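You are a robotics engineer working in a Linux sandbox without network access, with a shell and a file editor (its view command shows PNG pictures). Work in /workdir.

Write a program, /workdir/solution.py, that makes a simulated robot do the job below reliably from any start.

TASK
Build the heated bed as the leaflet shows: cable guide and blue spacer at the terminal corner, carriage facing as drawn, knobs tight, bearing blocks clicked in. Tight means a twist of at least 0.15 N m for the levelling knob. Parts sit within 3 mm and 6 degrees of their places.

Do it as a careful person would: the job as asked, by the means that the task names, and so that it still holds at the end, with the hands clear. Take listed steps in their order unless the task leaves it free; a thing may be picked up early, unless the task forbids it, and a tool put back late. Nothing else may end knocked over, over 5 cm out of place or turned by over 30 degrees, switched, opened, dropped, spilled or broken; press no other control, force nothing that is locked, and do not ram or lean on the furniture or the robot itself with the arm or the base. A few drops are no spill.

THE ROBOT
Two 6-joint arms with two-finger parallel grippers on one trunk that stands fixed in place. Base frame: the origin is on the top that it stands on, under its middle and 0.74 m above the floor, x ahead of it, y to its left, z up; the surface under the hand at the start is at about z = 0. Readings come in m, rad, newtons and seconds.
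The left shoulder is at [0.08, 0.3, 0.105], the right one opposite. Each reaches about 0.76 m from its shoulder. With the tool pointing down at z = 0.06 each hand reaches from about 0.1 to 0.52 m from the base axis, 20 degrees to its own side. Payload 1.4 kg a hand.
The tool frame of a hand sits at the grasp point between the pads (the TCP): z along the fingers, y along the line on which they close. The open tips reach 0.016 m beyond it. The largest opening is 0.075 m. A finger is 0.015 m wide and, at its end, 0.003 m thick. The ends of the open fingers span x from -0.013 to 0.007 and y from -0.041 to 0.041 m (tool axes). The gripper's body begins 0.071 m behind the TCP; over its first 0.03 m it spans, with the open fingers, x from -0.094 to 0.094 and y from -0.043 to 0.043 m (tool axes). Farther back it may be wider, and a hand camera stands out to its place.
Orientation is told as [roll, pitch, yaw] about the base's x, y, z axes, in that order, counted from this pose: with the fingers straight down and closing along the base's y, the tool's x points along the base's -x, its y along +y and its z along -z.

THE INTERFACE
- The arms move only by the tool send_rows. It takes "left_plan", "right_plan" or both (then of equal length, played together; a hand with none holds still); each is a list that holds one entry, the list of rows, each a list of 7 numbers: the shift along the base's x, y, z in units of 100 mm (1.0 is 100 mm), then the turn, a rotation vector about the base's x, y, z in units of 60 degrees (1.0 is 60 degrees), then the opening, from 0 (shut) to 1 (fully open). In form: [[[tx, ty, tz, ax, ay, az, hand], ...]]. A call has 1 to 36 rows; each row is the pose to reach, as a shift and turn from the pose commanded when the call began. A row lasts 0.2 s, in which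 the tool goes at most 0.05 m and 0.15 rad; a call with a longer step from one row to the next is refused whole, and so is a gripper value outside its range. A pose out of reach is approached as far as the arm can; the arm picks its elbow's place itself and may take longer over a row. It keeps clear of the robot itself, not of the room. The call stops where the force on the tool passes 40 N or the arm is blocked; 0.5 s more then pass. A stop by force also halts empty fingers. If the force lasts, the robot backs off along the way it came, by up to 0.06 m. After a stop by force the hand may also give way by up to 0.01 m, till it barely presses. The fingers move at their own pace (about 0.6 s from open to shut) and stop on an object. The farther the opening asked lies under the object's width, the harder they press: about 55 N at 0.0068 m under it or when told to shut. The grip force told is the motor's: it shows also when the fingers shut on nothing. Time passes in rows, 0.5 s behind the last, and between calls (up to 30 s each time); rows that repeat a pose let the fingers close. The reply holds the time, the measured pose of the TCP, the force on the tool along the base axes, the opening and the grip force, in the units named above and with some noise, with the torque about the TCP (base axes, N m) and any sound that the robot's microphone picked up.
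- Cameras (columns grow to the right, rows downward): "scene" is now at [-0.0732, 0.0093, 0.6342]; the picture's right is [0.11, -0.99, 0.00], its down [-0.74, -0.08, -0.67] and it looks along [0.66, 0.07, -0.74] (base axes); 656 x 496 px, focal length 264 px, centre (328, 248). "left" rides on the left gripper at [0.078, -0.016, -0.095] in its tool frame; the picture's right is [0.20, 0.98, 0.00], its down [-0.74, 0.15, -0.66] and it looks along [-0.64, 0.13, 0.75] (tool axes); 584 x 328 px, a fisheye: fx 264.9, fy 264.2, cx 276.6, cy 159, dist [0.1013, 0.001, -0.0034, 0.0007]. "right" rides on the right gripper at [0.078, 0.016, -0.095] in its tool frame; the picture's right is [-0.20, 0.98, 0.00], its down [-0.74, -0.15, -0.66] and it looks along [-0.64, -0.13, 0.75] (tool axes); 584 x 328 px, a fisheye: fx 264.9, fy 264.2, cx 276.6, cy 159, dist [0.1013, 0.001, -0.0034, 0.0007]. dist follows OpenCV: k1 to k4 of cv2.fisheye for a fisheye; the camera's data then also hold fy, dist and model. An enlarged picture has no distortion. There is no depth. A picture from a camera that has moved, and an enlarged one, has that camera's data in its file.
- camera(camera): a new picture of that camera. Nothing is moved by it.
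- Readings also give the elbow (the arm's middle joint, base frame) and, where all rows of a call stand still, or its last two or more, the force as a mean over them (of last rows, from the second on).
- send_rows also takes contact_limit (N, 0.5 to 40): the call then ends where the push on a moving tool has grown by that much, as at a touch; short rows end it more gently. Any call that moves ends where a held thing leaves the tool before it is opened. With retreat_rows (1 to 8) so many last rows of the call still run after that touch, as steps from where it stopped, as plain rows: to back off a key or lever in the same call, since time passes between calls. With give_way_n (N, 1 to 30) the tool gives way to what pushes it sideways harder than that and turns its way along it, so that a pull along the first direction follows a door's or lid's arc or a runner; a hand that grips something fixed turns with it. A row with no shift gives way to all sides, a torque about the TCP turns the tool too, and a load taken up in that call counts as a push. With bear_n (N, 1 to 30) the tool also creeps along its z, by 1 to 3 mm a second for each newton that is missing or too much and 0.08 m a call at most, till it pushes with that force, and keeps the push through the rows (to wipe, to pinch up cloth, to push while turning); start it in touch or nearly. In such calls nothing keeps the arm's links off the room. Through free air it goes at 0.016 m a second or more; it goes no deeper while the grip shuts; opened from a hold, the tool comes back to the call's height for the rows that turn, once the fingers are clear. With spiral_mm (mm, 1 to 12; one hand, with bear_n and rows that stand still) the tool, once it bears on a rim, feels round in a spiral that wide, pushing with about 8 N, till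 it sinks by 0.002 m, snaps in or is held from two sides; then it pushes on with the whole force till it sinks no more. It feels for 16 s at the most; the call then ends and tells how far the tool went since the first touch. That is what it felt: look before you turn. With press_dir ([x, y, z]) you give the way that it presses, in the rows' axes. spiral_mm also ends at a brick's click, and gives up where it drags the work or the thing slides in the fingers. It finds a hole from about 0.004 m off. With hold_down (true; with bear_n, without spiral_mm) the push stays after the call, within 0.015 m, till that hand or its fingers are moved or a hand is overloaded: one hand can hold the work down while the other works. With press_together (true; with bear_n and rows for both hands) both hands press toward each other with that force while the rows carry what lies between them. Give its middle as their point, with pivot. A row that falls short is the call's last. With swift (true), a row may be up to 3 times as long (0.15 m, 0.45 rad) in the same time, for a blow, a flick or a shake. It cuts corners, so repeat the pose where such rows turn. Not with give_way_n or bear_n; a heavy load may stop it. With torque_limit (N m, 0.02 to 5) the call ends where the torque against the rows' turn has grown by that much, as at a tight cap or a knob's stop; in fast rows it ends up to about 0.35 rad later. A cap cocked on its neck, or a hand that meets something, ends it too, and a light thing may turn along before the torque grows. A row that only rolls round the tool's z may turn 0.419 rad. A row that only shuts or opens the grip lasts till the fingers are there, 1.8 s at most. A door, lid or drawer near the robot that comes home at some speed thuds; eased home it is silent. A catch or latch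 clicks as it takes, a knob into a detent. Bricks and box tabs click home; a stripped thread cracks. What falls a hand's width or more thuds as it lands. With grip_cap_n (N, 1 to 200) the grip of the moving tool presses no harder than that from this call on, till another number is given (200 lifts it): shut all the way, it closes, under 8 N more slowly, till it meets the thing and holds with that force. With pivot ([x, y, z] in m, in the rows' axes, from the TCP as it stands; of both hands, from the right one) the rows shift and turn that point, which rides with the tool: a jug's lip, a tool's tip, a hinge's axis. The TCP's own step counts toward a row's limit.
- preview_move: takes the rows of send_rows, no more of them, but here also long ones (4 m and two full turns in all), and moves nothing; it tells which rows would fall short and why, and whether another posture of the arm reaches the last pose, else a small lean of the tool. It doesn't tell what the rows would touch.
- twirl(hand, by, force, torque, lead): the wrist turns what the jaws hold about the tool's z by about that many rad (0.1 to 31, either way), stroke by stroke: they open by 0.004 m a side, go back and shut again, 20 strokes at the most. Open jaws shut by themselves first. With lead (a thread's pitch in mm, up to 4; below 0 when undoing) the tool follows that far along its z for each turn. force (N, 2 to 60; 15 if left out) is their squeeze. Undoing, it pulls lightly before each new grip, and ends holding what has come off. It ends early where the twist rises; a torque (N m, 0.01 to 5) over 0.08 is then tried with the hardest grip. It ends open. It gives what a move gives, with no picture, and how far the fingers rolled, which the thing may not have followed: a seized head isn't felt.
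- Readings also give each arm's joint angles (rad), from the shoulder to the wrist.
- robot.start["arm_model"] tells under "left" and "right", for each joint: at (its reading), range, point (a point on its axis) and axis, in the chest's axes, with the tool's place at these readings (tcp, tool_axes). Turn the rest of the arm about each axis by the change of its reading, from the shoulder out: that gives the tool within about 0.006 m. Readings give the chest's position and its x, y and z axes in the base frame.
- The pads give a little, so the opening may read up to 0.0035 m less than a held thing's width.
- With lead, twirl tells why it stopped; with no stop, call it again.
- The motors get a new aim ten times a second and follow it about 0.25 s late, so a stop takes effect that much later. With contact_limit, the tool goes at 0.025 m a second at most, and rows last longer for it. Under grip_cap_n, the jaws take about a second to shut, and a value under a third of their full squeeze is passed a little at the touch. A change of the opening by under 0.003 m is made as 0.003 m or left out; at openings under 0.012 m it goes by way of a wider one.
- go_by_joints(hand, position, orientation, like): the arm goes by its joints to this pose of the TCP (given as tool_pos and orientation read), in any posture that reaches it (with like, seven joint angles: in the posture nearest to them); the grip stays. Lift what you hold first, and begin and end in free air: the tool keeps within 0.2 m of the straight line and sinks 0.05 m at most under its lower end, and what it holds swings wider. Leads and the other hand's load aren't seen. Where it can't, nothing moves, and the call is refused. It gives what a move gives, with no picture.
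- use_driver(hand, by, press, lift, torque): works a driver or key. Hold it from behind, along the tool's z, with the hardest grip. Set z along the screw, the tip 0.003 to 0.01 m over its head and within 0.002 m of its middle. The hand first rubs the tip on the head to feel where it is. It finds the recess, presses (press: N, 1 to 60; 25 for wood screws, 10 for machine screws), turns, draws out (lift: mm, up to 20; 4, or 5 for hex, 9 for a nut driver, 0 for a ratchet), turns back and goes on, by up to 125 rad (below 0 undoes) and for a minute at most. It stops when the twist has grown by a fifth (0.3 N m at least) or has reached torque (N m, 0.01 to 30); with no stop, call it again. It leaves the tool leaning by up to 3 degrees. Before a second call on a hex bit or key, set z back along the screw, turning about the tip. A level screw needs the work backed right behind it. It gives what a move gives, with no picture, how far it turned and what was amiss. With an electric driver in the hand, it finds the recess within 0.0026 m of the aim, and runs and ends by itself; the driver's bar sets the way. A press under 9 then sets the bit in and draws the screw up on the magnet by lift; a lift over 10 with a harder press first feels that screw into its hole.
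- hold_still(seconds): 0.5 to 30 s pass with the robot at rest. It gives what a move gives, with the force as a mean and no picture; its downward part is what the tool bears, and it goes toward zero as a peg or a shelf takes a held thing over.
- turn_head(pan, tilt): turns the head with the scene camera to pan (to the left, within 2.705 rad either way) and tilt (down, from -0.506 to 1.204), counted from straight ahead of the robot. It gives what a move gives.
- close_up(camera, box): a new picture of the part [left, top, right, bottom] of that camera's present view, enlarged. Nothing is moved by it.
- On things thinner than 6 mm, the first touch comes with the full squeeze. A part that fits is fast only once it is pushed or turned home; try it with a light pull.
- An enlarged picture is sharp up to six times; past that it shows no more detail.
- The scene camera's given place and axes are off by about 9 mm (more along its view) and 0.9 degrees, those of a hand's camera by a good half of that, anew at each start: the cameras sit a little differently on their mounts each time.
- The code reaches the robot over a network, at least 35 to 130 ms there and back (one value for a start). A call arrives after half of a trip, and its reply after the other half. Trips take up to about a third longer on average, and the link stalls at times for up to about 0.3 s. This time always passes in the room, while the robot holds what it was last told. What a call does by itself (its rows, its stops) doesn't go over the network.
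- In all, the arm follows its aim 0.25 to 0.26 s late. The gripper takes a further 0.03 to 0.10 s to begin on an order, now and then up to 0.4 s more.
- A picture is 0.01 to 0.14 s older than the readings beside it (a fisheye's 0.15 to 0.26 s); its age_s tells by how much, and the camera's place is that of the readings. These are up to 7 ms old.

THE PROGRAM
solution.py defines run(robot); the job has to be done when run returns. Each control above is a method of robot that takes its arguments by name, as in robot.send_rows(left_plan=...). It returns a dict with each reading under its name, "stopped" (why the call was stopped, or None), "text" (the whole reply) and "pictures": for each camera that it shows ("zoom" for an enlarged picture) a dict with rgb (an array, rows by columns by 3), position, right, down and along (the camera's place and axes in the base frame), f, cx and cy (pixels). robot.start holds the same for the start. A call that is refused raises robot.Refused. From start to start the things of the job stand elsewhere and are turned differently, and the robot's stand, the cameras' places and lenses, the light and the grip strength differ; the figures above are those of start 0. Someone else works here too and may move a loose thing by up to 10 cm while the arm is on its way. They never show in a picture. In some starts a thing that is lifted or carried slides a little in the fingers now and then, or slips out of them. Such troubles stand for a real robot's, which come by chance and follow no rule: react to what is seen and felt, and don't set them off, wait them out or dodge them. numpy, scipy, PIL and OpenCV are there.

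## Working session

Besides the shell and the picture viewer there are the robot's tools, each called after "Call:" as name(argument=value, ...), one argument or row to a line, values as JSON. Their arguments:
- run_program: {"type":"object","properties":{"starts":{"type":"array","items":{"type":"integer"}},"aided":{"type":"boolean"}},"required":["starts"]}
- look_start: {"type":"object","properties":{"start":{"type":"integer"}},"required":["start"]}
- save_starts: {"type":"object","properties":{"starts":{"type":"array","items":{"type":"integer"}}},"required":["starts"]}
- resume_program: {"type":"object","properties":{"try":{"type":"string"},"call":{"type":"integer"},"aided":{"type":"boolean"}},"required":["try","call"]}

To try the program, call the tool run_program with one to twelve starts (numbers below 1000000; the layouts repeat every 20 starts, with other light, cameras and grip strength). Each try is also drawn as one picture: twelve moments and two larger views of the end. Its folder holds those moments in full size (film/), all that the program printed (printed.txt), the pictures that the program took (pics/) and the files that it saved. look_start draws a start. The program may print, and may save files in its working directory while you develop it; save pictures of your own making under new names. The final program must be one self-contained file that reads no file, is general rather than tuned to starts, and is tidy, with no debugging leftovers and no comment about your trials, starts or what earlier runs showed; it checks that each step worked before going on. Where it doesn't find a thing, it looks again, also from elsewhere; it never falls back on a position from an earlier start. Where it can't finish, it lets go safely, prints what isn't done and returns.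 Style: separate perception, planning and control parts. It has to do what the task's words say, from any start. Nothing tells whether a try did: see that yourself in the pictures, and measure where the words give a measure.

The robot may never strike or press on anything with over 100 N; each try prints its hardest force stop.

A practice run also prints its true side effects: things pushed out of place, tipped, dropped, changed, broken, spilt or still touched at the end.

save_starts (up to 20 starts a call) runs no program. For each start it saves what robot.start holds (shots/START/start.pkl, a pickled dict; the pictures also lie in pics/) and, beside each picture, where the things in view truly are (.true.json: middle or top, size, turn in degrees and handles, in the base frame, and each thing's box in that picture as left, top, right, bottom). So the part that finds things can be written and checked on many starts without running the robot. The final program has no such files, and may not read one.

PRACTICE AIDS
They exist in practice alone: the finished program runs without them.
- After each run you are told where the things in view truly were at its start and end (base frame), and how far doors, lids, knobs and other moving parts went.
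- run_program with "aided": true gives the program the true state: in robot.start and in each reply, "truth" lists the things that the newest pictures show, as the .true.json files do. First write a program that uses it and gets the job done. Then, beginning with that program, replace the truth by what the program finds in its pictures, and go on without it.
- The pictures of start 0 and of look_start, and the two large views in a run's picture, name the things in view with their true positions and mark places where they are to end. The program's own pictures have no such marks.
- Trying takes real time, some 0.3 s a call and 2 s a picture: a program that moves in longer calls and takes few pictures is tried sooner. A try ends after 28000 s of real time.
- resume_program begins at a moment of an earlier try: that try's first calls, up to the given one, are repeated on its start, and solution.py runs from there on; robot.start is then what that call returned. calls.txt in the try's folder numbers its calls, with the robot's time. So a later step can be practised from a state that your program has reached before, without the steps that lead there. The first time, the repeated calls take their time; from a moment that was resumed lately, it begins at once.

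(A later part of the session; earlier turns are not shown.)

```bash
cd /workdir && cp -r src src_064 && python3 dev/build.py dev/x16.py && wc -l solution.py && cat dev/x16.py && cat dev/sum.sh && ls runs | tail -5
```

```text
2589 lines
2589 solution.py


def run(robot):
    job = begin(robot)
    try:
        undone = job.build()
        job.leave()
        print("undone", undone)
        checkpoint(job, "end")
        verdict(job)
    except Exception:
        log(traceback.format_exc())
        print("failed")
#!/bin/bash
# sum.sh run : short summary of each try
for d in runs/$1*; do echo "$d: $(grep -c STALL $d/log.txt) stalls; $(grep -c relay $d/log.txt) relaylegs; $(grep CHECKPOINT $d/log.txt | tail -1)"; grep "TROUBLE" $d/log.txt | uniq -c | cut -c1-150; done
064_start474
064_start479
064_start494
064_start514
064_start534
```

```bash
cd /workdir && cat src/70_job.py | sed -n 1,420p
```

```text
# ----------------------------------------------------------------------------
# Job
# ----------------------------------------------------------------------------

Load = namedtuple("Load", "part in_tool width leg")
# Views of the bed for calibrating: swing and reach beside the bed's middle, height, yaw and tilt of the tool.
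CALIBRATION_VIEWS = ((0, -0.04, 0.13, 0, 15), (0.2, -0.08, 0.08, -60, 5), (0.05, -0.05, 0.075, -95, 0),
                     (0, -0.15, 0.09, -20, -8), (0, 0.02, 0.08, 15, 28), (-0.2, -0.08, 0.08, 65, 5),
                     (0.1, -0.1, 0.1, 30, 10), (-0.1, -0.02, 0.09, -30, 20))
HEAD_VIEWS = ((0, 1.0), (-0.6, 1.0), (0.6, 1.0), (0, 0.8))
# Views of the bench from a hand: swing toward the other arm, reach and tilt of the tool.
SEARCH_VIEWS = ((10, 0.4, 25), (-30, 0.21, 0), (10, 0.21, 0), (50, 0.21, 0), (-70, 0.21, 0), (45, 0.4, 25))
WIDE_REACH = (30, 20, 12, 7, 4, 3)
KNOB_TRAVEL, THREAD_PITCH, THREADING_SINK = 4.5 * MM, 0.8 * MM, 3 * MM
SEATING_TWIST, FIRM_TWIST, CLICK_PUSH = 0.2, 0.3, 34
SAFE_HEIGHT = 60 * MM
ATTEMPTS = 12
# Where a part is tried over its place, in mm along and across the hand's heading.
ENTRY_PROBES = ((0, 0), (0, 0), (-1, 0), (1, 0), (0, -1), (0, 1), (-2, 0), (2, 0))
# The depths (mm) to which a part is lowered into its place, with a check at each.
ENTRY_DEPTHS = {GUIDE: (3.2, 7), SHORT_SPACER: (3.2, 7), TALL_SPACER: (3.2, 7), CARRIAGE: (3.2,), KNOB: (4.5,),
                BLOCK: (2.6,)}


def around(point, radius):
    return point + radius * np.vstack([np.eye(3), -np.eye(3)])


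def surroundings(shape, place, margin):
    """Points that frame a close-up of a part."""
    return around(apply(place, shape.centre), min(shape.radius + margin, 0.06))


def look_alikes(shape, place):
    """The poses that a rough sight of a part may have mistaken for this one."""
    turns = {BLOCK: range(0, 180, 30), GUIDE: (0, -20, 20, 180), KNOB: (0, 10, 20)}.get(shape, [0])
    return [place @ pose(shape.centre) @ pose(yaw=turn * DEG) @ pose(-shape.centre)
            for turn in (turns if shape.upright is shape else (0, 180))]


def at_rest(place, floor=0.0):
    """A measured pose made level on its floor, unless the part clearly lies on something else."""
    return place if lean_of(place) > 3.5 * DEG or abs(place[2, 3] - floor) > 7 * MM else levelled(place, floor)


def seat_fault(slot, seat, place):
    """What is wrong with a part seen at a place, or None if it sits in its seat."""
    if place is None:
        return "is not seen in its place"
    error = motion_vector(invert(seat) @ place)
    if np.linalg.norm(error[:2]) > 4 * MM:
        return "sits beside its place"
    if error[2] > (KNOB_TRAVEL if slot.shape is KNOB else 0) + 3.5 * MM:
        return "sits too high"
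    if lean_of(invert(seat) @ place) > 6 * DEG:
        return "sits cocked"
    if slot.shape is GUIDE and abs(error[5]) > 3 * DEG:
        return "is turned askew"
    if slot.shape is BLOCK and not slot.pressed_home:
        return "has not clicked in"
    return None


class Workplace:
    """The robot at its bench: looks at things and moves the hands through free air."""

    def __init__(self, robot):
        self.robot, self.head, self.bench = robot, Head(robot), Bench()
        self.hands = [Hand(robot, "right"), Hand(robot, "left")]
        self.planner = Planner(self.bench, [hand.arm for hand in self.hands], self.permits)

    def hand_of(self, arm):
        return next(hand for hand in self.hands if hand.arm is arm)

    def permits(self, arm, postures):
        hand = self.hand_of(arm)
        self.clear_way(hand)
        return hand.permits(postures)

    # Moving

    def body(self, hand):
        if hand.load:
            return loaded_body(hand.arm, hand.width, hand.load.part.shape, hand.load.in_tool)
        return hand_body(hand.arm, round(max(hand.opening, hand.width), 3))

    def clear_way(self, hand=None):
        """Parks all hands but the one given."""
        for other in self.hands:
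            if other is not hand and not other.parked:
                self.travel(other, self.posture(other, np.sign(other.arm.foot[1]) * 70 * DEG, 0.22, 0.15))
                other.parked = True

    def travel(self, hand, joints, **options):
        """Takes the hand to a posture on a way that clears what is known to be on the bench."""
        path = [joints]
        if self.bench.bed is not None:
            path = self.planner.route(hand.arm, hand.joints, joints, self.body(hand), hand.load and hand.load.part)
        hand.parked = False
        hand.move(path, **options)

    @staticmethod
    def bearing(hand, place):
        """The swing and the reach of a place, counted from the arm's own axis."""
        x, y = (place[:3, 3] - hand.arm.foot)[:2]
        return np.arctan2(y, x), np.hypot(x, y)

    def posture(self, hand, swing, reach, height, yaw=0.0, tilt=10 * DEG):
        """The joint angles for a tool pose given about the arm's own axis, drawn in till it is in reach and free."""
        tools = [tool_pose(hand.arm.foot + [r * np.cos(swing), r * np.sin(swing), height], swing + yaw, tilt)
                 for r in np.arange(max(reach, 0.19), 0.165, -0.01)]
        joints, room = hand.arm.solve(tools)
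        free = room > JOINT_MARGIN
        if self.bench.bed is not None:
            obstacles = self.planner.room()
            free &= [self.body(hand).clearance(tool, obstacles) > 15 * MM for tool in tools]
        if not free.any():
            raise Trouble(f"a pose is out of the {hand.side} arm's reach")
        return joints[np.argmax(free)]

    def hover(self, hand, tool, height):
        """Comes down to a pose over the tool's, as high as asked or as the arm can."""
        self.clear_way(hand)
        heights = np.arange(height + HOVER_DROP, 0, -5 * MM)
        joints, room = hand.arm.solve([self.planner.above(tool, h) for h in heights])
        if room.max() <= 0.02:
            raise Trouble(f"a pose is out of the {hand.side} arm's reach")
        top = np.argmax(room > min(0.04, room.max() - 0.01))
        self.travel(hand, joints[top])
        hand.go(self.planner.above(tool, min(height, heights[top] - 8 * MM)), hold=1)

    # Seeing

    def view_from(self, hand, *posture):
        """Takes the hand to a posture; returns its wide picture from there, or None if it can't get there."""
        self.clear_way(hand)
        hand.opening = max(hand.opening, SWEEP_OPENING)
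        with suppress(Trouble):
            self.travel(hand, self.posture(hand, *posture), hold=2)
            return hand.picture()
        return None

    def fit(self, hand, shape, guess, pictures, leeway, reaches, blockers=()):
        """A shape's pose on the bench, fitted to pictures of the hand's camera."""
        to_camera = invert(hand.camera)
        blockers = hand.own_solids() + placed(blockers, to_camera)
        leeway = leeway * [1, 1, 1, 1, 1, 1 if shape.period else 0.001]
        fit = fit_pose(pictures, to_camera @ guess, shape.outline, blockers, leeway, reaches)
        log("  fit", shape.name, [shot(shape.name, p, (fit.pose, shape.outline, blockers)) for p in pictures], pstr(guess), "->", pstr(hand.camera @ fit.pose), fit.support, fit.count, np.sqrt(np.diag(fit.spread))[:3] / MM)  #dbg
        keepfit(_N[0], hand, shape, to_camera @ guess, pictures, blockers, leeway, reaches)  #dbg
        return fit._replace(pose=hand.camera @ fit.pose)

    def best_fit(self, hand, shape, guesses, *arguments):
        return max((self.fit(hand, shape, guess, *arguments) for guess in guesses), key=lambda fit: fit.support)

    def load_solids(self, hand):
        return placed(hand.load.part.shape.solids, hand.tool @ hand.load.in_tool) if hand.load else []

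    def see_bed(self, hand, wide, close):
        """The bed's pose as this hand sees it now."""
        def blockers(bed):
            return self.load_solids(hand) + self.bench.mounted_solids(bed)

        bed = self.bench.bed
        fit = self.fit(hand, BED, bed, [wide], leeway(8, 3, 1, 3), (24, 14, 8, 5, 3, 3), blockers(bed))
        bed = fit.pose
        if fit.support < 0.7 or fit.count < 40:
            own = hand.own_solids() + placed(self.load_solids(hand), invert(hand.camera))
            found = find_flat(BED, wide, hand.camera, own, leeway(8, 3, 1, 4), yaw_of(self.bench.bed))
            if found and found.support > fit.support:
                bed = hand.camera @ found.pose
            elif fit.support < 0.55 or fit.count < 40:
                raise Trouble("the heated bed is not where it was")
        bed = self.fit(hand, BED, bed, [wide, close], leeway(2, 2, 0.5, 1), (5, 3, 2), blockers(bed)).pose
        self.bench.bed = levelled(bed)
        return bed

    def see_carriage(self, hand, wide):
        """The pose of the loose carriage in a hand's picture, or None."""
        view = wide, hand.camera, hand.own_solids()
        fit = find_flat(CARRIAGE, *view, leeway(8, 3, 1, 4)) or find_fallen_carriage(*view, self.bench.bed)
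        return fit and hand.camera @ fit.pose

    def see_parts(self, hand, wide):
        """Notes the small loose parts that a hand's picture shows, and returns them."""
        blockers = hand.own_solids() + placed(self.load_solids(hand), invert(hand.camera))
        shown = self.bench.update(wide, hand.camera, blockers)
        log("  parts", shot("parts", wide), [(p.shape.name[:2], pstr(p.pose)) for p in shown])  #dbg
        return shown

    def find_bed(self):
        """Finds the bed with the scene camera; the first sight of it also sets that camera right."""
        self.clear_way()
        known = self.bench.bed
        for pan, tilt in HEAD_VIEWS:
            self.head.turn(pan, tilt)
            wide = self.head.wide()
            camera = self.head.camera(wide)
            rough = find_flat(BED, wide, camera, [], leeway(10, 15, 1.2, 4), None if known is None else yaw_of(known))
            if rough:
                close = self.head.zoom(wide, wide.pixels(rough.pose[:3, 3]), 2.6 * wide.size[1] / wide.f)
                riders = self.bench.mounted_solids(rough.pose)
                fit = fit_pose([close], rough.pose, BED.outline, riders, leeway(5, 10, 1, 1), (8, 5, 3, 2))
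                log("bed", shot("scene", close, (fit.pose, BED.outline, riders)), pstr(camera @ fit.pose), fit.support)  #dbg
                self.bench.bed = levelled(camera @ fit.pose)
                if known is None:
                    self.head.error = invert(wide.read_pose) @ self.bench.bed @ invert(fit.pose)
                return wide
        raise Trouble("the heated bed is not to be seen")

    def survey(self, wide):
        """Notes the leaflet and the loose parts that the scene camera shows."""
        camera = self.head.camera(wide)
        bed = placed(BED.rough[:1], invert(camera) @ self.bench.bed)
        surfaces = surface_map(wide, camera, bed)
        if self.bench.leaflet is None:
            self.bench.leaflet = find_leaflet(surfaces)
        if self.bench.missing(CARRIAGE):
            place, share = match_plan(surfaces, carriage_plan, 0.19, np.arange(0, 90, 5) * DEG)
            if share < 0.55:
                close = self.head.zoom(wide, wide.pixels(bed[0].centre), 2.2)
                fit = find_fallen_carriage(close, camera, [], self.bench.bed)
                log("  fallen", shot("fallen", close, *[(fit.pose, CARRIAGE.outline, [])] if fit else []), share, fit and (pstr(camera @ fit.pose), fit.support))  #dbg
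                place = fit and at_rest(camera @ fit.pose)
            if place is not None:
                self.bench.loose.append(Part(CARRIAGE, place))
        pixels = np.argwhere(np.max([shape.colour(wide.rgb) for shape in SMALL_SHAPES], axis=0) > 0.3)
        if not self.bench.mounted:
            pixels = pixels[wide.cover(bed)[tuple(pixels.T)] == 0]
        pixels = pixels[self.bench.in_sight(camera[:3, 3], wide.ground_point(camera, pixels[:, ::-1], 0.01)), ::-1]
        for _ in range(8):
            if len(pixels) < 4:
                break
            first = pixels[np.argmin(pixels.sum(1))]
            group = pixels[(abs(pixels - first) < wide.size / 4.5).all(1)]
            middle = (group.min(0) + group.max(0)) / 2
            close = self.head.zoom(wide, middle, 2.8)
            shown = self.bench.update(close, camera, [])  #dbg
            log("  tile", shot("tile", close), [(p.shape.name[:2], pstr(p.pose)) for p in shown])  #dbg
            #fin self.bench.update(close, camera, [])
            pixels = pixels[(abs(pixels - middle) > wide.size / 6.5).any(1)]

    def search(self):
        """Looks over the bench from one place after another, till all parts are found."""
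        for pan, tilt in HEAD_VIEWS[:3]:
            if self.bench.complete():
                return
            self.clear_way()
            self.head.turn(pan, tilt)
            self.survey(self.head.wide())
        for hand, (swing, reach, tilt) in product(self.hands, SEARCH_VIEWS):
            if self.bench.complete():
                return
            wide = self.view_from(hand, -np.sign(hand.arm.foot[1]) * swing * DEG, reach, 0.15, 0, tilt * DEG)
            if wide:
                self.see_parts(hand, wide)
                place = self.see_carriage(hand, wide) if self.bench.missing(CARRIAGE) else None
                if place is not None:
                    self.bench.loose.append(Part(CARRIAGE, at_rest(place)))

    def calibrate(self, hand):
        """Learns how the arm and its camera differ from their readings, from views of the bed."""
        bed, views = self.bench.bed, []
        swing, reach = self.bearing(hand, bed)
        for aside, farther, height, yaw, tilt in CALIBRATION_VIEWS:
            wide = self.view_from(hand, swing + aside, min(reach, 0.46) + farther, height, yaw * DEG, tilt * DEG)
            fit = wide and self.fit(hand, BED, bed, [wide], leeway(20, 20, 3.5, 3.5), (50, 35, 20, 10, 6, 4, 3, 2))
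            if fit and fit.support > 0.75 and fit.count > 100:
                views.append((hand.joints, bed @ invert(fit.pose) @ hand.camera))
                misfits = hand.arm.calibrate(views)
                log("  misfits", misfits, hand.arm.errors[:6] / DEG, hand.arm.errors[6:9] / MM, hand.arm.errors[12:15] / MM)  #dbg
                if (misfits < 4).sum() >= 6:
                    return
        if len(views) < 4:
            raise Trouble(f"the {hand.side} hand's camera does not make out the bed")

    def prepare(self):
        """Finds the things and calibrates both arms."""
        self.survey(self.find_bed())
        log("leaflet", self.bench.leaflet is not None and pstr(self.bench.leaflet), self.bench.complete())  #dbg
        for hand in reversed(self.hands):
            self.calibrate(hand)


class Job(Workplace):
    """The steps of the leaflet.  stance is the one being tried, which is blamed if there is trouble."""

    def __init__(self, robot):
        super().__init__(robot)
        self.stance, self.upset = None, False

    # Taking

    def measure(self, hand, part, place, wide):
        """The shape in which a part lies near a place before the hand's camera, and its fit."""
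        def fit_near(shape, near):
            fit = self.best_fit(hand, shape, look_alikes(shape, near), pictures, leeway(4, 2, 0.3, 12), *others)
            if fit.support < 0.85:
                leaning = self.best_fit(hand, shape, [fit.pose, near], pictures, leeway(5, 6, 6, 12), *others)
                fit = likelier(fit, leaning)
            share = 0 if self.bench.is_mounted(shape, fit.pose) else min(1, fit.count / 60)
            return shape, fit._replace(support=share * fit.support)

        close = hand.picture(surroundings(part.shape, place, 6 * MM))
        pictures, reaches = ([wide, close], (5, 3, 3)) if part.shape is CARRIAGE else ([close], WIDE_REACH)
        others = reaches, self.bench.beside(part.shape, place, part)
        choices = [fit_near(part.shape, place)]
        if choices[0][1].support < 0.85 or part.shape in TIPPED_SHAPES:
            for shape in [shape for kind in SMALL_KINDS if part.shape in kind for shape in kind]:
                sightings = find_small_parts(close, hand.camera, hand.own_solids(), lambda *_: place[2, 3], [[shape]])
                choices += [fit_near(shape, sighting.pose) for sighting in sightings]
        return max(choices, key=lambda choice: choice[1].support + 0.08 * (choice[0] in SMALL_SHAPES))

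    def examine(self, hand, part):
        """Measures a part that lies before the hand's camera; returns by how much it seems higher than it is."""
        wide = hand.picture()
        if part.shape is CARRIAGE:
            place = self.see_carriage(hand, wide)
        else:
            self.see_parts(hand, wide)
            place = part.pose if part in self.bench.loose else None
        if place is not None:
            part.shape, fit = self.measure(hand, part, place, wide)
            if fit.support > 0.6:
                part.pose = at_rest(fit.pose, part.pose[2, 3])
                return fit.pose[2, 3] - part.pose[2, 3]
        self.bench.loose = [other for other in self.bench.loose if other is not part]
        raise Trouble(f"the {part.shape.name} is not seen where it was")

    def inspect(self, part):
        """Measures a part from close above, since it may not lie as it seemed to; returns the part."""
        for hand in sorted(self.hands, key=lambda hand: self.bearing(hand, part.pose)[1]):
            if self.view_from(hand, *self.bearing(hand, part.pose), 0.08, 0, 10 * DEG):
                self.examine(hand, part)
                break
        return part

    def approach(self, slot):
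        """Brings a hand over a part for the slot; returns the hand and the leg as that hand sees it."""
        parts = self.bench.parts(slot.shape)
        for _ in range(5):
            leg = self.planner.leg(parts, slot) or self.planner.leg([self.inspect(part) for part in parts], slot)
            if not leg:
                raise Trouble(f"no hand can take the {slot.shape.name} where it lies and bring it to its place")
            hand, parts, shape, self.stance = self.hand_of(leg.take.hold.arm), [leg.part], leg.part.shape, leg.take
            log("leg", slot.name, hand.side, leg.take.hold.yaw, leg.take.hold.tilt / DEG, pstr(leg.part.pose), "relay" if not leg.slot else "", pstr(leg.leave.place), leg.take.merit, leg.leave.merit)  #dbg
            hand.opening = grip_width(shape, leg.take.hold) + TAKING_GAP
            self.hover(hand, leg.take.tool, LOOK_HEIGHT)
            height = self.examine(hand, leg.part)
            leg = leg.part.shape is shape and self.planner.amended(leg)
            over = self.planner.above(leg.take.tool, LOOK_HEIGHT) if leg else None
            if leg and ground_gap(over, hand.tool) < 0.02 and angle_between(over, hand.tool) < 0.3:
                return hand, leg._replace(take=leg.take._replace(place=raised(leg.take.place, height)))
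        raise Trouble(f"no settled way to take the {slot.shape.name}")

    def grasp(self, hand, leg):
        """Comes down on the leg's part and closes the fingers on it."""
        shape, place, grip = leg.part.shape, leg.take.place, GRIPS[leg.part.shape]
        goal = place @ grasp_offset(shape, leg.take.hold)
        hand.go(raised(goal, shape.height - grip.point[2] * MM + 6 * MM))
        hand.centre(goal, 2 * MM, 3)
        if not hand.lower(raised(goal, MM), 8 * MM):
            raise Trouble(f"the fingers met something on their way to the {shape.name}")
        hand.centre(goal, MM, 3, slack=1.5 * MM)
        close = hand.picture(surroundings(shape, place, 5 * MM))
        fit = self.fit(hand, shape, place, [close], leeway(2, 1.5, 0.3, 3), (20, 10, 5, 3),
                       self.bench.beside(shape, place, leg.slot if leg.slot in self.bench.mounted else leg.part))
        if fit.support < 0.5 or ground_gap(fit.pose, place) > 4 * MM:
            raise Trouble(f"the {shape.name} has moved")
        hand.grip(0, grip_cap_n=grip.squeeze)
        narrowest = min([*grip.widths.values(), *grip.spare.values()]) * MM
        if not narrowest - 5 * MM < hand.width < grip_width(shape, leg.take.hold) + 3 * MM:
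            raise Trouble(f"the fingers did not close on the {shape.name}")
        in_tool = invert(hand.tool) @ fit.pose
        in_tool[1, 3] -= apply(in_tool, np.array(grip.point) * MM)[1]
        hand.load = Load(leg.part, in_tool, hand.width, leg)

    def see_load(self, hand, pictures=None):
        """Measures how the part lies in the fingers, in which it may have slid."""
        shape, guess = hand.load.part.shape, hand.tool @ hand.load.in_tool
        pictures = pictures or [hand.picture(surroundings(shape, guess, 5 * MM))]
        blockers = self.bench.beside(shape, guess, hand.load.leg.slot)
        fit = self.fit(hand, shape, guess, pictures, leeway(1, 0.7, 0.7, 4), (12, 6, 4, 3), blockers)
        if fit.support < 0.7:
            guesses = [raised(guess, height * MM) for height in (0, -4, 3)]
            if is_spare(shape, hand.load.leg.take.hold):
                guesses += [guess @ pose(yaw=turn * DEG) for turn in (-40, -20, 20, 40)]
            slid = self.best_fit(hand, shape, guesses, pictures, leeway(3, 3, 5, 5), WIDE_REACH, blockers)
            fit = likelier(fit, slid)
        if fit.support < 0.4:
            raise Trouble(f"the {shape.name} is not seen in the fingers")
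        log("  in tool", pstr(hand.load.in_tool), "->", pstr(invert(hand.tool) @ fit.pose), motion_vector(invert(guess) @ fit.pose) / np.repeat([MM, DEG], 3))  #dbg
        hand.load = hand.load._replace(in_tool=invert(hand.tool) @ fit.pose)

    def let_go(self, hand, height):
        hand.grip(grip_width(hand.load.part.shape, hand.load.leg.take.hold) + LEAVING_GAP)
        hand.load = None
        hand.rise(height)

    def put_down(self, hand, stance):
        """Stands the held part on the table, however it has come to lie in the fingers."""
        def goal():
            landing = at_rest(stance.tool @ hand.load.in_tool)
            return raised(landing, -apply(landing, part.shape.corners)[:, 2].min()) @ invert(hand.load.in_tool)

        part, self.stance = hand.load.part, stance
        self.hover(hand, goal(), 12 * MM)
        with suppress(Trouble):
            self.see_load(hand)
        hand.lower(raised(goal(), -3 * MM), 3 * MM, 4.0)
        hand.relax()
        place, shape = hand.tool @ hand.load.in_tool, part.shape
        if lean_of(stance.place) > 10 * DEG:
            place, shape = place @ shape.rest, shape.upright
        self.bench.loose.append(Part(shape, levelled(place)))
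        self.let_go(hand, apply(hand.tool @ hand.load.in_tool, part.shape.corners)[:, 2].max() + 5 * MM)

    # Mounting
```

Call:
run_program(
  starts=[408,411,412,413,415,416,417,418,425,426,427,554],
  aided=false,
)

```text
start 408: the program ran to its end; ended at 1286 s after 1090 calls; force stops 0; side effects: none; picture: runs/065_start408/film.png
truly, at the start (base frame, m): heated bed middle [0.301, 0.032, 0.017], turned -101.0 degrees; cable guide middle [0.054, -0.106, 0.009], turned 101.0 degrees; short spacer middle [0.074, -0.433, 0.007], turned -4.0 degrees; tall spacer middle [0.138, -0.188, 0.009], turned -53.0 degrees; tall spacer middle [0.295, -0.125, 0.009], turned -28.0 degrees; tall spacer middle [0.283, -0.199, 0.009], turned -19.0 degrees; bed carriage middle [0.247, 0.317, 0.014], turned 25.0 degrees; levelling knob middle [0.329, -0.463, 0.007], turned 11.0 degrees; levelling knob middle [0.402, -0.177, 0.007], turned -22.0 degrees; levelling knob middle [0.214, -0.161, 0.007], turned 108.0 degrees; levelling knob middle [0.451, -0.344, 0.007], turned -72.0 degrees; bearing block middle [0.524, -0.184, 0.013], turned 41.0 degrees; bearing block middle [0.516, -0.291, 0.013], turned 172.0 degrees; bearing block middle [0.288, -0.323, 0.013], turned -67.0 degrees; leaflet middle [0.59, 0.094, 0.133], turned -80.0 degrees
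truly, at the end (base frame, m): heated bed middle [0.301, 0.032, 0.017], turned -102.0 degrees; bed carriage middle [0.301, 0.033, 0.036], turned -102.0 degrees; levelling knob middle [0.367, -0.069, 0.032], turned 95.0 degrees; levelling knob middle [0.402, 0.097, 0.032], turned -49.0 degrees; levelling knob middle [0.236, 0.133, 0.032], turned 93.0 degrees; levelling knob middle [0.2, -0.033, 0.032], turned -63.0 degrees; bearing block middle [0.332, 0.063, 0.039], turned 79.0 degrees; bearing block middle [0.294, -0.002, 0.039], turned -102.0 degrees; bearing block middle [0.285, 0.073, 0.039], turned 78.0 degrees; filament guide middle [0.235, -0.902, 0.045], turned -90.0 degrees
undone []

start 411: the program ran to its end; ended at 1288 s after 1132 calls; force stops 0; side effects: none; picture: runs/065_start411/film.png
truly, at the start (base frame, m): heated bed middle [0.325, -0.08, 0.017], turned -89.0 degrees; cable guide middle [0.179, -0.198, 0.009], turned -160.0 degrees; short spacer middle [0.209, -0.418, 0.007], turned 0.0 degrees; tall spacer middle [0.33, -0.355, 0.009], turned -164.0 degrees; tall spacer middle [0.244, -0.233, 0.009], turned -164.0 degrees; tall spacer middle [0.181, -0.289, 0.009], turned 20.0 degrees; bed carriage middle [0.31, 0.223, 0.014], turned 30.0 degrees; levelling knob middle [0.479, -0.215, 0.007], turned -96.0 degrees; levelling knob middle [0.42, -0.253, 0.007], turned -93.0 degrees; levelling knob middle [0.345, -0.412, 0.007], turned -25.0 degrees; bearing block middle [0.451, -0.312, 0.013], turned -160.0 degrees; bearing block middle [0.457, -0.395, 0.013], turned -96.0 degrees; bearing block middle [0.634, -0.323, 0.013], turned 151.0 degrees; leaflet middle [0.619, -0.06, 0.133], turned -90.0 degrees
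truly, at the end (base frame, m): heated bed middle [0.323, -0.071, 0.017], turned -91.0 degrees; bed carriage middle [0.323, -0.071, 0.036], turned -92.0 degrees; levelling knob middle [0.236, -0.154, 0.032], turned -130.0 degrees; levelling knob middle [0.406, -0.158, 0.032], turned -161.0 degrees; levelling knob middle [0.41, 0.012, 0.032], turned -146.0 degrees; levelling knob middle [0.24, 0.016, 0.032], turned 78.0 degrees; bearing block middle [0.3, -0.034, 0.039], turned -91.0 degrees; bearing block middle [0.348, -0.035, 0.039], turned -91.0 degrees; bearing block middle [0.322, -0.107, 0.039], turned 89.0 degrees
undone []

start 412: the program ran to its end; ended at 1343 s after 1075 calls; force stops 0; side effects: none; picture: runs/065_start412/film.png
truly, at the start (base frame, m): heated bed middle [0.393, 0.185, 0.017], turned 23.0 degrees; cable guide middle [0.206, -0.037, 0.009], turned -127.0 degrees; short spacer middle [0.144, -0.197, 0.007], turned 107.0 degrees; tall spacer middle [0.12, -0.069, 0.009], turned 120.0 degrees; tall spacer middle [0.266, -0.009, 0.009], turned 60.0 degrees; tall spacer middle [0.438, -0.161, 0.009], turned -102.0 degrees; bed carriage middle [0.256, 0.502, 0.014], turned 165.0 degrees; levelling knob middle [0.333, -0.189, 0.007], turned -90.0 degrees; levelling knob middle [0.422, -0.039, 0.007], turned 69.0 degrees; levelling knob middle [0.33, -0.078, 0.007], turned -116.0 degrees; levelling knob middle [0.414, -0.232, 0.007], turned -171.0 degrees; bearing block middle [0.509, -0.05, 0.013], turned 85.0 degrees; bearing block middle [0.52, -0.095, 0.013], turned -76.0 degrees; bearing block middle [0.515, -0.148, 0.013], turned -67.0 degrees; leaflet middle [0.654, 0.093, 0.133], turned -91.0 degrees
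truly, at the end (base frame, m): heated bed middle [0.386, 0.189, 0.017], turned 21.0 degrees; cable guide middle [0.272, 0.245, 0.012], turned 22.0 degrees; bed carriage middle [0.385, 0.188, 0.036], turned 21.0 degrees; levelling knob middle [0.496, 0.141, 0.032], turned -83.0 degrees; levelling knob middle [0.276, 0.237, 0.032], turned 27.0 degrees; levelling knob middle [0.434, 0.299, 0.032], turned -49.0 degrees; levelling knob middle [0.337, 0.079, 0.032], turned -175.0 degrees; bearing block middle [0.361, 0.153, 0.039], turned -159.0 degrees; bearing block middle [0.343, 0.197, 0.039], turned 21.0 degrees; bearing block middle [0.419, 0.201, 0.039], turned 22.0 degrees; spool roller middle [0.285, -0.804, 0.02], turned 0.0 degrees; roller rest middle [0.285, -0.81, 0.011], turned -90.0 degrees; spool roller middle [0.285, -0.859, 0.02], turned 0.0 degrees; sample spool middle [0.44, -0.81, 0.075], turned -90.0 degrees; spool chock middle [0.44, -0.81, 0.013], turned -90.0 degrees
undone []

start 413: the program ran to its end; ended at 1273 s after 1110 calls; force stops 0; side effects: none; picture: runs/065_start413/film.png
truly, at the start (base frame, m): heated bed middle [0.327, 0.045, 0.017], turned -89.0 degrees; cable guide middle [0.274, -0.178, 0.009], turned -3.0 degrees; short spacer middle [0.31, -0.35, 0.007], turned -15.0 degrees; tall spacer middle [0.326, -0.213, 0.009], turned 119.0 degrees; tall spacer middle [0.379, -0.164, 0.009], turned -54.0 degrees; tall spacer middle [0.453, -0.183, 0.009], turned -149.0 degrees; bed carriage middle [0.403, 0.35, 0.014], turned -165.0 degrees; levelling knob middle [0.197, -0.14, 0.007], turned -1.0 degrees; levelling knob middle [0.44, -0.128, 0.007], turned 146.0 degrees; levelling knob middle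 [0.349, -0.274, 0.007], turned -107.0 degrees; levelling knob middle [0.404, -0.341, 0.007], turned -126.0 degrees; bearing block middle [0.514, -0.091, 0.013], turned -127.0 degrees; bearing block middle [0.535, -0.217, 0.013], turned 21.0 degrees; bearing block middle [0.589, -0.321, 0.013], turned 165.0 degrees; leaflet middle [0.658, 0.031, 0.133], turned -90.0 degrees
truly, at the end (base frame, m): heated bed middle [0.323, 0.046, 0.017], turned -90.0 degrees; bed carriage middle [0.323, 0.047, 0.036], turned -90.0 degrees; levelling knob middle [0.408, 0.131, 0.032], turned 35.0 degrees; levelling knob middle [0.238, 0.131, 0.032], turned -163.0 degrees; levelling knob middle [0.408, -0.039, 0.032], turned 175.0 degrees; levelling knob middle [0.238, -0.039, 0.032], turned -100.0 degrees; bearing block middle [0.299, 0.083, 0.039], turned -89.0 degrees; bearing block middle [0.347, 0.083, 0.039], turned 90.0 degrees; bearing block middle [0.323, 0.011, 0.039], turned -90.0 degrees; filament guide middle [0.285, -0.852, 0.045], turned -90.0 degrees; spool roller middle [0.285, -0.904, 0.02], turned 0.0 degrees
undone []

start 415: the program ran to its end; ended at 1779 s after 1597 calls; force stops 0; side effects: none; picture: runs/065_start415/film.png
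truly, at the start (base frame, m): heated bed middle [0.403, 0.115, 0.017], turned 80.0 degrees; cable guide middle [0.236, -0.09, 0.009], turned 0.0 degrees; short spacer middle [0.382, -0.298, 0.007], turned 146.0 degrees; tall spacer middle [0.156, -0.202, 0.009], turned 39.0 degrees; tall spacer middle [0.348, -0.152, 0.009], turned 172.0 degrees; tall spacer middle [0.373, -0.074, 0.009], turned -81.0 degrees; bed carriage middle [0.359, 0.406, 0.014], turned 165.0 degrees; levelling knob middle [0.449, -0.362, 0.007], turned -74.0 degrees; levelling knob middle [0.494, -0.113, 0.007], turned -92.0 degrees; levelling knob middle [0.383, -0.22, 0.007], turned 57.0 degrees; levelling knob middle [0.44, -0.293, 0.007], turned -83.0 degrees; bearing block middle [0.437, -0.088, 0.013], turned 14.0 degrees; bearing block middle [0.471, -0.2, 0.013], turned -48.0 degrees; bearing block middle [0.559, -0.3, 0.013], turned 123.0 degrees; leaflet middle [0.67, 0.064, 0.133], turned -90.0 degrees
truly, at the end (base frame, m): heated bed middle [0.4, 0.12, 0.017], turned 78.0 degrees; cable guide middle [0.291, 0.056, 0.012], turned 78.0 degrees; bed carriage middle [0.401, 0.12, 0.036], turned 78.0 degrees; levelling knob middle [0.3, 0.054, 0.032], turned -63.0 degrees; levelling knob middle [0.5, 0.186, 0.032], turned -56.0 degrees; levelling knob middle [0.334, 0.221, 0.032], turned 55.0 degrees; levelling knob middle [0.466, 0.02, 0.032], turned -49.0 degrees; bearing block middle [0.408, 0.155, 0.039], turned 78.0 degrees; bearing block middle [0.37, 0.09, 0.039], turned 79.0 degrees; bearing block middle [0.417, 0.08, 0.039], turned -102.0 degrees; spool roller middle [0.285, -0.904, 0.02], turned 0.0 degrees
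trouble: the knob is not seen where it was
trouble: the knob 4 sits beside its place
trouble: the bearing block 3 does not go on
undone []

start 416: the program ran to its end; ended at 1385 s after 1252 calls; force stops 1, the hardest at 40 N; side effects: none; picture: runs/065_start416/film.png
truly, at the start (base frame, m): heated bed middle [0.339, 0.087, 0.017], turned -169.0 degrees; cable guide middle [0.188, -0.143, 0.009], turned 84.0 degrees; short spacer middle [0.366, -0.364, 0.007], turned -125.0 degrees; tall spacer middle [0.204, -0.236, 0.009], turned 149.0 degrees; tall spacer middle [0.226, -0.089, 0.009], turned -113.0 degrees; tall spacer middle [0.384, -0.275, 0.009], turned -10.0 degrees; bed carriage middle [0.268, 0.349, 0.014], turned 85.0 degrees; levelling knob middle [0.278, -0.323, 0.007], turned -94.0 degrees; levelling knob middle [0.368, -0.083, 0.007], turned -6.0 degrees; levelling knob middle [0.357, -0.179, 0.007], turned -8.0 degrees; levelling knob middle [0.259, -0.249, 0.007], turned 133.0 degrees; bearing block middle [0.446, -0.132, 0.013], turned 167.0 degrees; bearing block middle [0.485, -0.212, 0.013], turned 122.0 degrees; bearing block middle [0.5, -0.299, 0.013], turned -22.0 degrees; leaflet middle [0.583, 0.052, 0.133], turned -89.0 degrees
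truly, at the end (base frame, m): heated bed middle [0.332, 0.094, 0.017], turned -172.0 degrees; cable guide middle [0.43, 0.014, 0.012], turned -172.0 degrees; tall spacer middle [0.26, -0.002, 0.013], turned -160.0 degrees; bed carriage middle [0.331, 0.094, 0.036], turned -172.0 degrees; levelling knob middle [0.428, 0.022, 0.032], turned 160.0 degrees; levelling knob middle [0.403, 0.191, 0.032], turned 56.0 degrees; levelling knob middle [0.235, 0.166, 0.032], turned 52.0 degrees; levelling knob middle [0.26, -0.002, 0.032], turned 144.0 degrees; bearing block middle [0.363, 0.123, 0.039], turned -172.0 degrees; bearing block middle [0.295, 0.089, 0.039], turned -172.0 degrees; bearing block middle [0.37, 0.075, 0.039], turned 8.0 degrees; filament guide middle [0.235, -0.852, 0.045], turned -90.0 degrees; spool roller middle [0.235, -0.904, 0.02], turned 0.0 degrees; roller rest middle [0.235, -0.91, 0.011], turned -90.0 degrees
undone []

start 417: the program ran to its end; ended at 1376 s after 1087 calls; force stops 0; side effects: none; picture: runs/065_start417/film.png
truly, at the start (base frame, m): heated bed middle [0.309, 0.154, 0.017], turned -95.0 degrees; cable guide middle [0.255, -0.124, 0.009], turned 159.0 degrees; short spacer middle [0.183, -0.145, 0.007], turned -90.0 degrees; tall spacer middle [0.172, -0.085, 0.009], turned 147.0 degrees; tall spacer middle [0.204, -0.046, 0.009], turned 64.0 degrees; tall spacer middle [0.33, -0.166, 0.009], turned -29.0 degrees; bed carriage middle [0.289, 0.467, 0.014], turned 53.0 degrees; levelling knob middle [0.318, -0.238, 0.007], turned 154.0 degrees; levelling knob middle [0.368, -0.019, 0.007], turned -79.0 degrees; levelling knob middle [0.429, -0.131, 0.007], turned -89.0 degrees; levelling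 knob middle [0.391, -0.194, 0.007], turned -109.0 degrees; bearing block middle [0.474, 0.005, 0.013], turned -169.0 degrees; bearing block middle [0.461, -0.06, 0.013], turned -15.0 degrees; bearing block middle [0.562, -0.209, 0.013], turned 164.0 degrees; leaflet middle [0.607, 0.171, 0.133], turned -88.0 degrees
truly, at the end (base frame, m): heated bed middle [0.298, 0.161, 0.017], turned -95.0 degrees; tall spacer middle [0.374, 0.069, 0.013], turned -11.0 degrees; bed carriage middle [0.298, 0.162, 0.036], turned -96.0 degrees; levelling knob middle [0.374, 0.069, 0.032], turned -168.0 degrees; levelling knob middle [0.221, 0.254, 0.032], turned -137.0 degrees; levelling knob middle [0.39, 0.238, 0.032], turned -26.0 degrees; levelling knob middle [0.205, 0.085, 0.032], turned -107.0 degrees; bearing block middle [0.278, 0.2, 0.039], turned -96.0 degrees; bearing block middle [0.325, 0.195, 0.039], turned -97.0 degrees; bearing block middle [0.294, 0.126, 0.039], turned -96.0 degrees; filament guide middle [0.235, -0.752, 0.045], turned -90.0 degrees; spool roller middle [0.235, -0.804, 0.02], turned 0.0 degrees; roller rest middle [0.235, -0.81, 0.011], turned -90.0 degrees; spool roller middle [0.235, -0.859, 0.02], turned 0.0 degrees; sample spool middle [0.39, -0.81, 0.075], turned -90.0 degrees; spool chock middle [0.39, -0.81, 0.013], turned -90.0 degrees
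undone []

start 418: the program ran to its end; ended at 1569 s after 1257 calls; force stops 0; side effects: none; picture: runs/065_start418/film.png
truly, at the start (base frame, m): heated bed middle [0.408, 0.068, 0.017], turned 86.0 degrees; cable guide middle [0.212, -0.018, 0.009], turned 59.0 degrees; short spacer middle [0.351, -0.204, 0.007], turned 22.0 degrees; tall spacer middle [0.139, -0.115, 0.009], turned -129.0 degrees; tall spacer middle [0.442, -0.104, 0.009], turned 165.0 degrees; tall spacer middle [0.206, -0.14, 0.009], turned -89.0 degrees; bed carriage middle [0.299, 0.389, 0.014], turned 121.0 degrees; levelling knob middle [0.354, -0.315, 0.007], turned -64.0 degrees; levelling knob middle [0.429, -0.182, 0.007], turned -87.0 degrees; levelling knob middle [0.433, -0.245, 0.007], turned 0.0 degrees; levelling knob middle [0.564, -0.301, 0.007], turned 91.0 degrees; bearing block middle [0.522, -0.108, 0.013], turned -6.0 degrees; bearing block middle [0.518, -0.217, 0.013], turned -105.0 degrees; bearing block middle [0.619, -0.229, 0.013], turned -179.0 degrees; leaflet middle [0.667, 0.032, 0.133], turned -90.0 degrees
truly, at the end (base frame, m): heated bed middle [0.413, 0.073, 0.017], turned 85.0 degrees; cable guide middle [0.312, -0.002, 0.012], turned 84.0 degrees; tall spacer middle [0.49, -0.018, 0.013], turned 160.0 degrees; bed carriage middle [0.414, 0.074, 0.036], turned 85.0 degrees; levelling knob middle [0.321, -0.003, 0.032], turned -90.0 degrees; levelling knob middle [0.337, 0.166, 0.032], turned -70.0 degrees; levelling knob middle [0.506, 0.15, 0.032], turned 69.0 degrees; levelling knob middle [0.49, -0.019, 0.032], turned 155.0 degrees; bearing block middle [0.387, 0.04, 0.039], turned 85.0 degrees; bearing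 block middle [0.417, 0.11, 0.039], turned 84.0 degrees; bearing block middle [0.435, 0.036, 0.039], turned -95.0 degrees; filament guide middle [0.285, -0.852, 0.045], turned -90.0 degrees; spool roller middle [0.285, -0.904, 0.02], turned 0.0 degrees
undone []

start 425: the program ran to its end; ended at 1598 s after 1340 calls; force stops 0; side effects: none; picture: runs/065_start425/film.png
truly, at the start (base frame, m): heated bed middle [0.315, 0.146, 0.017], turned -17.0 degrees; cable guide middle [0.24, -0.089, 0.009], turned -10.0 degrees; short spacer middle [0.17, -0.185, 0.007], turned -30.0 degrees; tall spacer middle [0.224, -0.017, 0.009], turned -47.0 degrees; tall spacer middle [0.353, -0.018, 0.009], turned 55.0 degrees; tall spacer middle [0.335, -0.12, 0.009], turned 3.0 degrees; bed carriage middle [0.227, 0.484, 0.014], turned -99.0 degrees; levelling knob middle [0.366, -0.255, 0.007], turned 138.0 degrees; levelling knob middle [0.45, -0.056, 0.007], turned 132.0 degrees; levelling knob middle [0.418, -0.125, 0.007], turned -91.0 degrees; levelling knob middle [0.297, -0.178, 0.007], turned -117.0 degrees; bearing block middle [0.537, -0.07, 0.013], turned 84.0 degrees; bearing block middle [0.529, -0.188, 0.013], turned -159.0 degrees; bearing block middle [0.512, -0.135, 0.013], turned 137.0 degrees; leaflet middle [0.63, 0.197, 0.133], turned -81.0 degrees
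truly, at the end (base frame, m): heated bed middle [0.31, 0.149, 0.017], turned -17.0 degrees; tall spacer middle [0.417, 0.205, 0.013], turned 86.0 degrees; bed carriage middle [0.31, 0.15, 0.036], turned -17.0 degrees; levelling knob middle [0.366, 0.043, 0.032], turned -170.0 degrees; levelling knob middle [0.254, 0.255, 0.032], turned 48.0 degrees; levelling knob middle [0.204, 0.093, 0.032], turned -117.0 degrees; levelling knob middle [0.417, 0.205, 0.032], turned -86.0 degrees; bearing block middle [0.345, 0.139, 0.039], turned 163.0 degrees; bearing block middle [0.269, 0.137, 0.039], turned -17.0 degrees; bearing block middle [0.283, 0.183, 0.039], turned 163.0 degrees; filament guide middle [0.285, -0.752, 0.045], turned -90.0 degrees; spool roller middle [0.285, -0.804, 0.02], turned 0.0 degrees; roller rest middle [0.285, -0.81, 0.011], turned -90.0 degrees; spool roller middle [0.285, -0.859, 0.02], turned 0.0 degrees; sample spool middle [0.44, -0.81, 0.075], turned -90.0 degrees; spool chock middle [0.44, -0.81, 0.013], turned -90.0 degrees
trouble: a pose is out of the arm's reach
undone []

start 426: the program ran to its end; ended at 1519 s after 1448 calls; force stops 0; side effects: none; picture: runs/065_start426/film.png
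truly, at the start (base frame, m): heated bed middle [0.351, 0.022, 0.017], turned -6.0 degrees; cable guide middle [0.263, -0.214, 0.009], turned -114.0 degrees; short spacer middle [0.34, -0.367, 0.007], turned -54.0 degrees; tall spacer middle [0.053, -0.157, 0.009], turned -105.0 degrees; tall spacer middle [0.184, -0.093, 0.009], turned -92.0 degrees; tall spacer middle [0.345, -0.21, 0.009], turned -91.0 degrees; bed carriage middle [0.242, 0.346, 0.014], turned -98.0 degrees; levelling knob middle [0.386, -0.43, 0.007], turned -94.0 degrees; levelling knob middle [0.38, -0.146, 0.007], turned -79.0 degrees; levelling knob middle [0.271, -0.141, 0.007], turned -76.0 degrees; levelling knob middle [0.474, -0.3, 0.007], turned -66.0 degrees; bearing block middle [0.441, -0.165, 0.013], turned -110.0 degrees; bearing block middle [0.445, -0.217, 0.013], turned -22.0 degrees; bearing block middle [0.479, -0.367, 0.013], turned -74.0 degrees; leaflet middle [0.603, -0.003, 0.133], turned -92.0 degrees
truly, at the end (base frame, m): heated bed middle [0.357, -0.009, 0.017], turned -9.0 degrees; cable guide middle [0.287, 0.097, 0.012], turned -9.0 degrees; bed carriage middle [0.356, -0.009, 0.036], turned -9.0 degrees; levelling knob middle [0.427, -0.106, 0.032], turned -159.0 degrees; levelling knob middle [0.454, 0.062, 0.032], turned -64.0 degrees; levelling knob middle [0.286, 0.088, 0.032], turned -149.0 degrees; levelling knob middle [0.26, -0.079, 0.032], turned -54.0 degrees; bearing block middle [0.392, -0.015, 0.039], turned -9.0 degrees; bearing block middle [0.325, 0.021, 0.039], turned -9.0 degrees; bearing block middle [0.317, -0.027, 0.039], turned -9.0 degrees; filament guide middle [0.235, -0.902, 0.045], turned -90.0 degrees
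trouble: the orange spacer is not seen where it was
undone []

start 427: the program ran to its end; ended at 1415 s after 1288 calls; force stops 0; side effects: none; picture: runs/065_start427/film.png
truly, at the start (base frame, m): heated bed middle [0.296, 0.052, 0.017], turned -88.0 degrees; cable guide middle [0.276, -0.111, 0.009], turned 55.0 degrees; tall spacer middle [0.247, -0.196, 0.009], turned -38.0 degrees; tall spacer middle [0.29, -0.176, 0.009], turned -109.0 degrees; tall spacer middle [0.166, -0.202, 0.009], turned -53.0 degrees; bed carriage middle [0.416, 0.381, 0.014], turned 128.0 degrees; levelling knob middle [0.235, -0.402, 0.007], turned 72.0 degrees; levelling knob middle [0.472, -0.077, 0.007], turned 36.0 degrees; levelling knob middle [0.45, -0.235, 0.007], turned 43.0 degrees; levelling knob middle [0.364, -0.279, 0.007], turned -25.0 degrees; bearing block middle [0.473, -0.158, 0.013], turned -30.0 degrees; bearing block middle [0.456, -0.301, 0.013], turned 76.0 degrees; bearing block middle [0.608, -0.283, 0.013], turned -4.0 degrees; leaflet middle [0.628, 0.014, 0.133], turned -88.0 degrees
truly, at the end (base frame, m): heated bed middle [0.295, 0.053, 0.017], turned -89.0 degrees; bed carriage middle [0.295, 0.054, 0.036], turned -89.0 degrees; levelling knob middle [0.211, -0.034, 0.032], turned 111.0 degrees; levelling knob middle [0.378, 0.139, 0.032], turned 73.0 degrees; levelling knob middle [0.381, -0.031, 0.032], turned -66.0 degrees; levelling knob middle [0.208, 0.136, 0.032], turned 59.0 degrees; bearing block middle [0.318, 0.09, 0.039], turned 92.0 degrees; bearing block middle [0.27, 0.089, 0.039], turned 92.0 degrees; bearing block middle [0.296, 0.018, 0.039], turned 92.0 degrees; filament guide middle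 [0.285, -0.852, 0.045], turned -90.0 degrees; spool roller middle [0.285, -0.904, 0.02], turned 0.0 degrees; roller rest middle [0.285, -0.91, 0.011], turned -90.0 degrees
undone []

start 554: the program ran to its end; ended at 1576 s after 1412 calls; force stops 0; side effects: none; picture: runs/065_start554/film.png
truly, at the start (base frame, m): heated bed middle [0.333, 0.039, 0.017], turned -16.0 degrees; cable guide middle [0.312, -0.164, 0.009], turned 113.0 degrees; short spacer middle [0.131, -0.265, 0.007], turned -172.0 degrees; tall spacer middle [0.113, -0.088, 0.009], turned -93.0 degrees; tall spacer middle [0.415, -0.15, 0.009], turned -59.0 degrees; tall spacer middle [0.219, -0.284, 0.009], turned 22.0 degrees; bed carriage middle [0.269, 0.34, 0.014], turned 23.0 degrees; levelling knob middle [0.31, -0.349, 0.007], turned -16.0 degrees; levelling knob middle [0.513, -0.049, 0.007], turned -3.0 degrees; levelling knob middle [0.375, -0.262, 0.007], turned -95.0 degrees; levelling knob middle [0.462, -0.422, 0.007], turned 98.0 degrees; bearing block middle [0.617, -0.171, 0.013], turned -42.0 degrees; bearing block middle [0.574, -0.275, 0.013], turned 155.0 degrees; bearing block middle [0.525, -0.352, 0.013], turned -30.0 degrees; leaflet middle [0.648, 0.094, 0.133], turned -90.0 degrees
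truly, at the end (base frame, m): heated bed middle [0.326, 0.041, 0.017], turned -18.0 degrees; bed carriage middle [0.326, 0.04, 0.036], turned -18.0 degrees; levelling knob middle [0.219, -0.014, 0.032], turned 0.0 degrees; levelling knob middle [0.271, 0.148, 0.032], turned 27.0 degrees; levelling knob middle [0.433, 0.096, 0.032], turned -88.0 degrees; levelling knob middle [0.381, -0.066, 0.032], turned -176.0 degrees; bearing block middle [0.284, 0.029, 0.039], turned -18.0 degrees; bearing block middle [0.36, 0.029, 0.039], turned 162.0 degrees; bearing block middle [0.299, 0.074, 0.039], turned -18.0 degrees
trouble: the blue spacer does not go on
undone []
```

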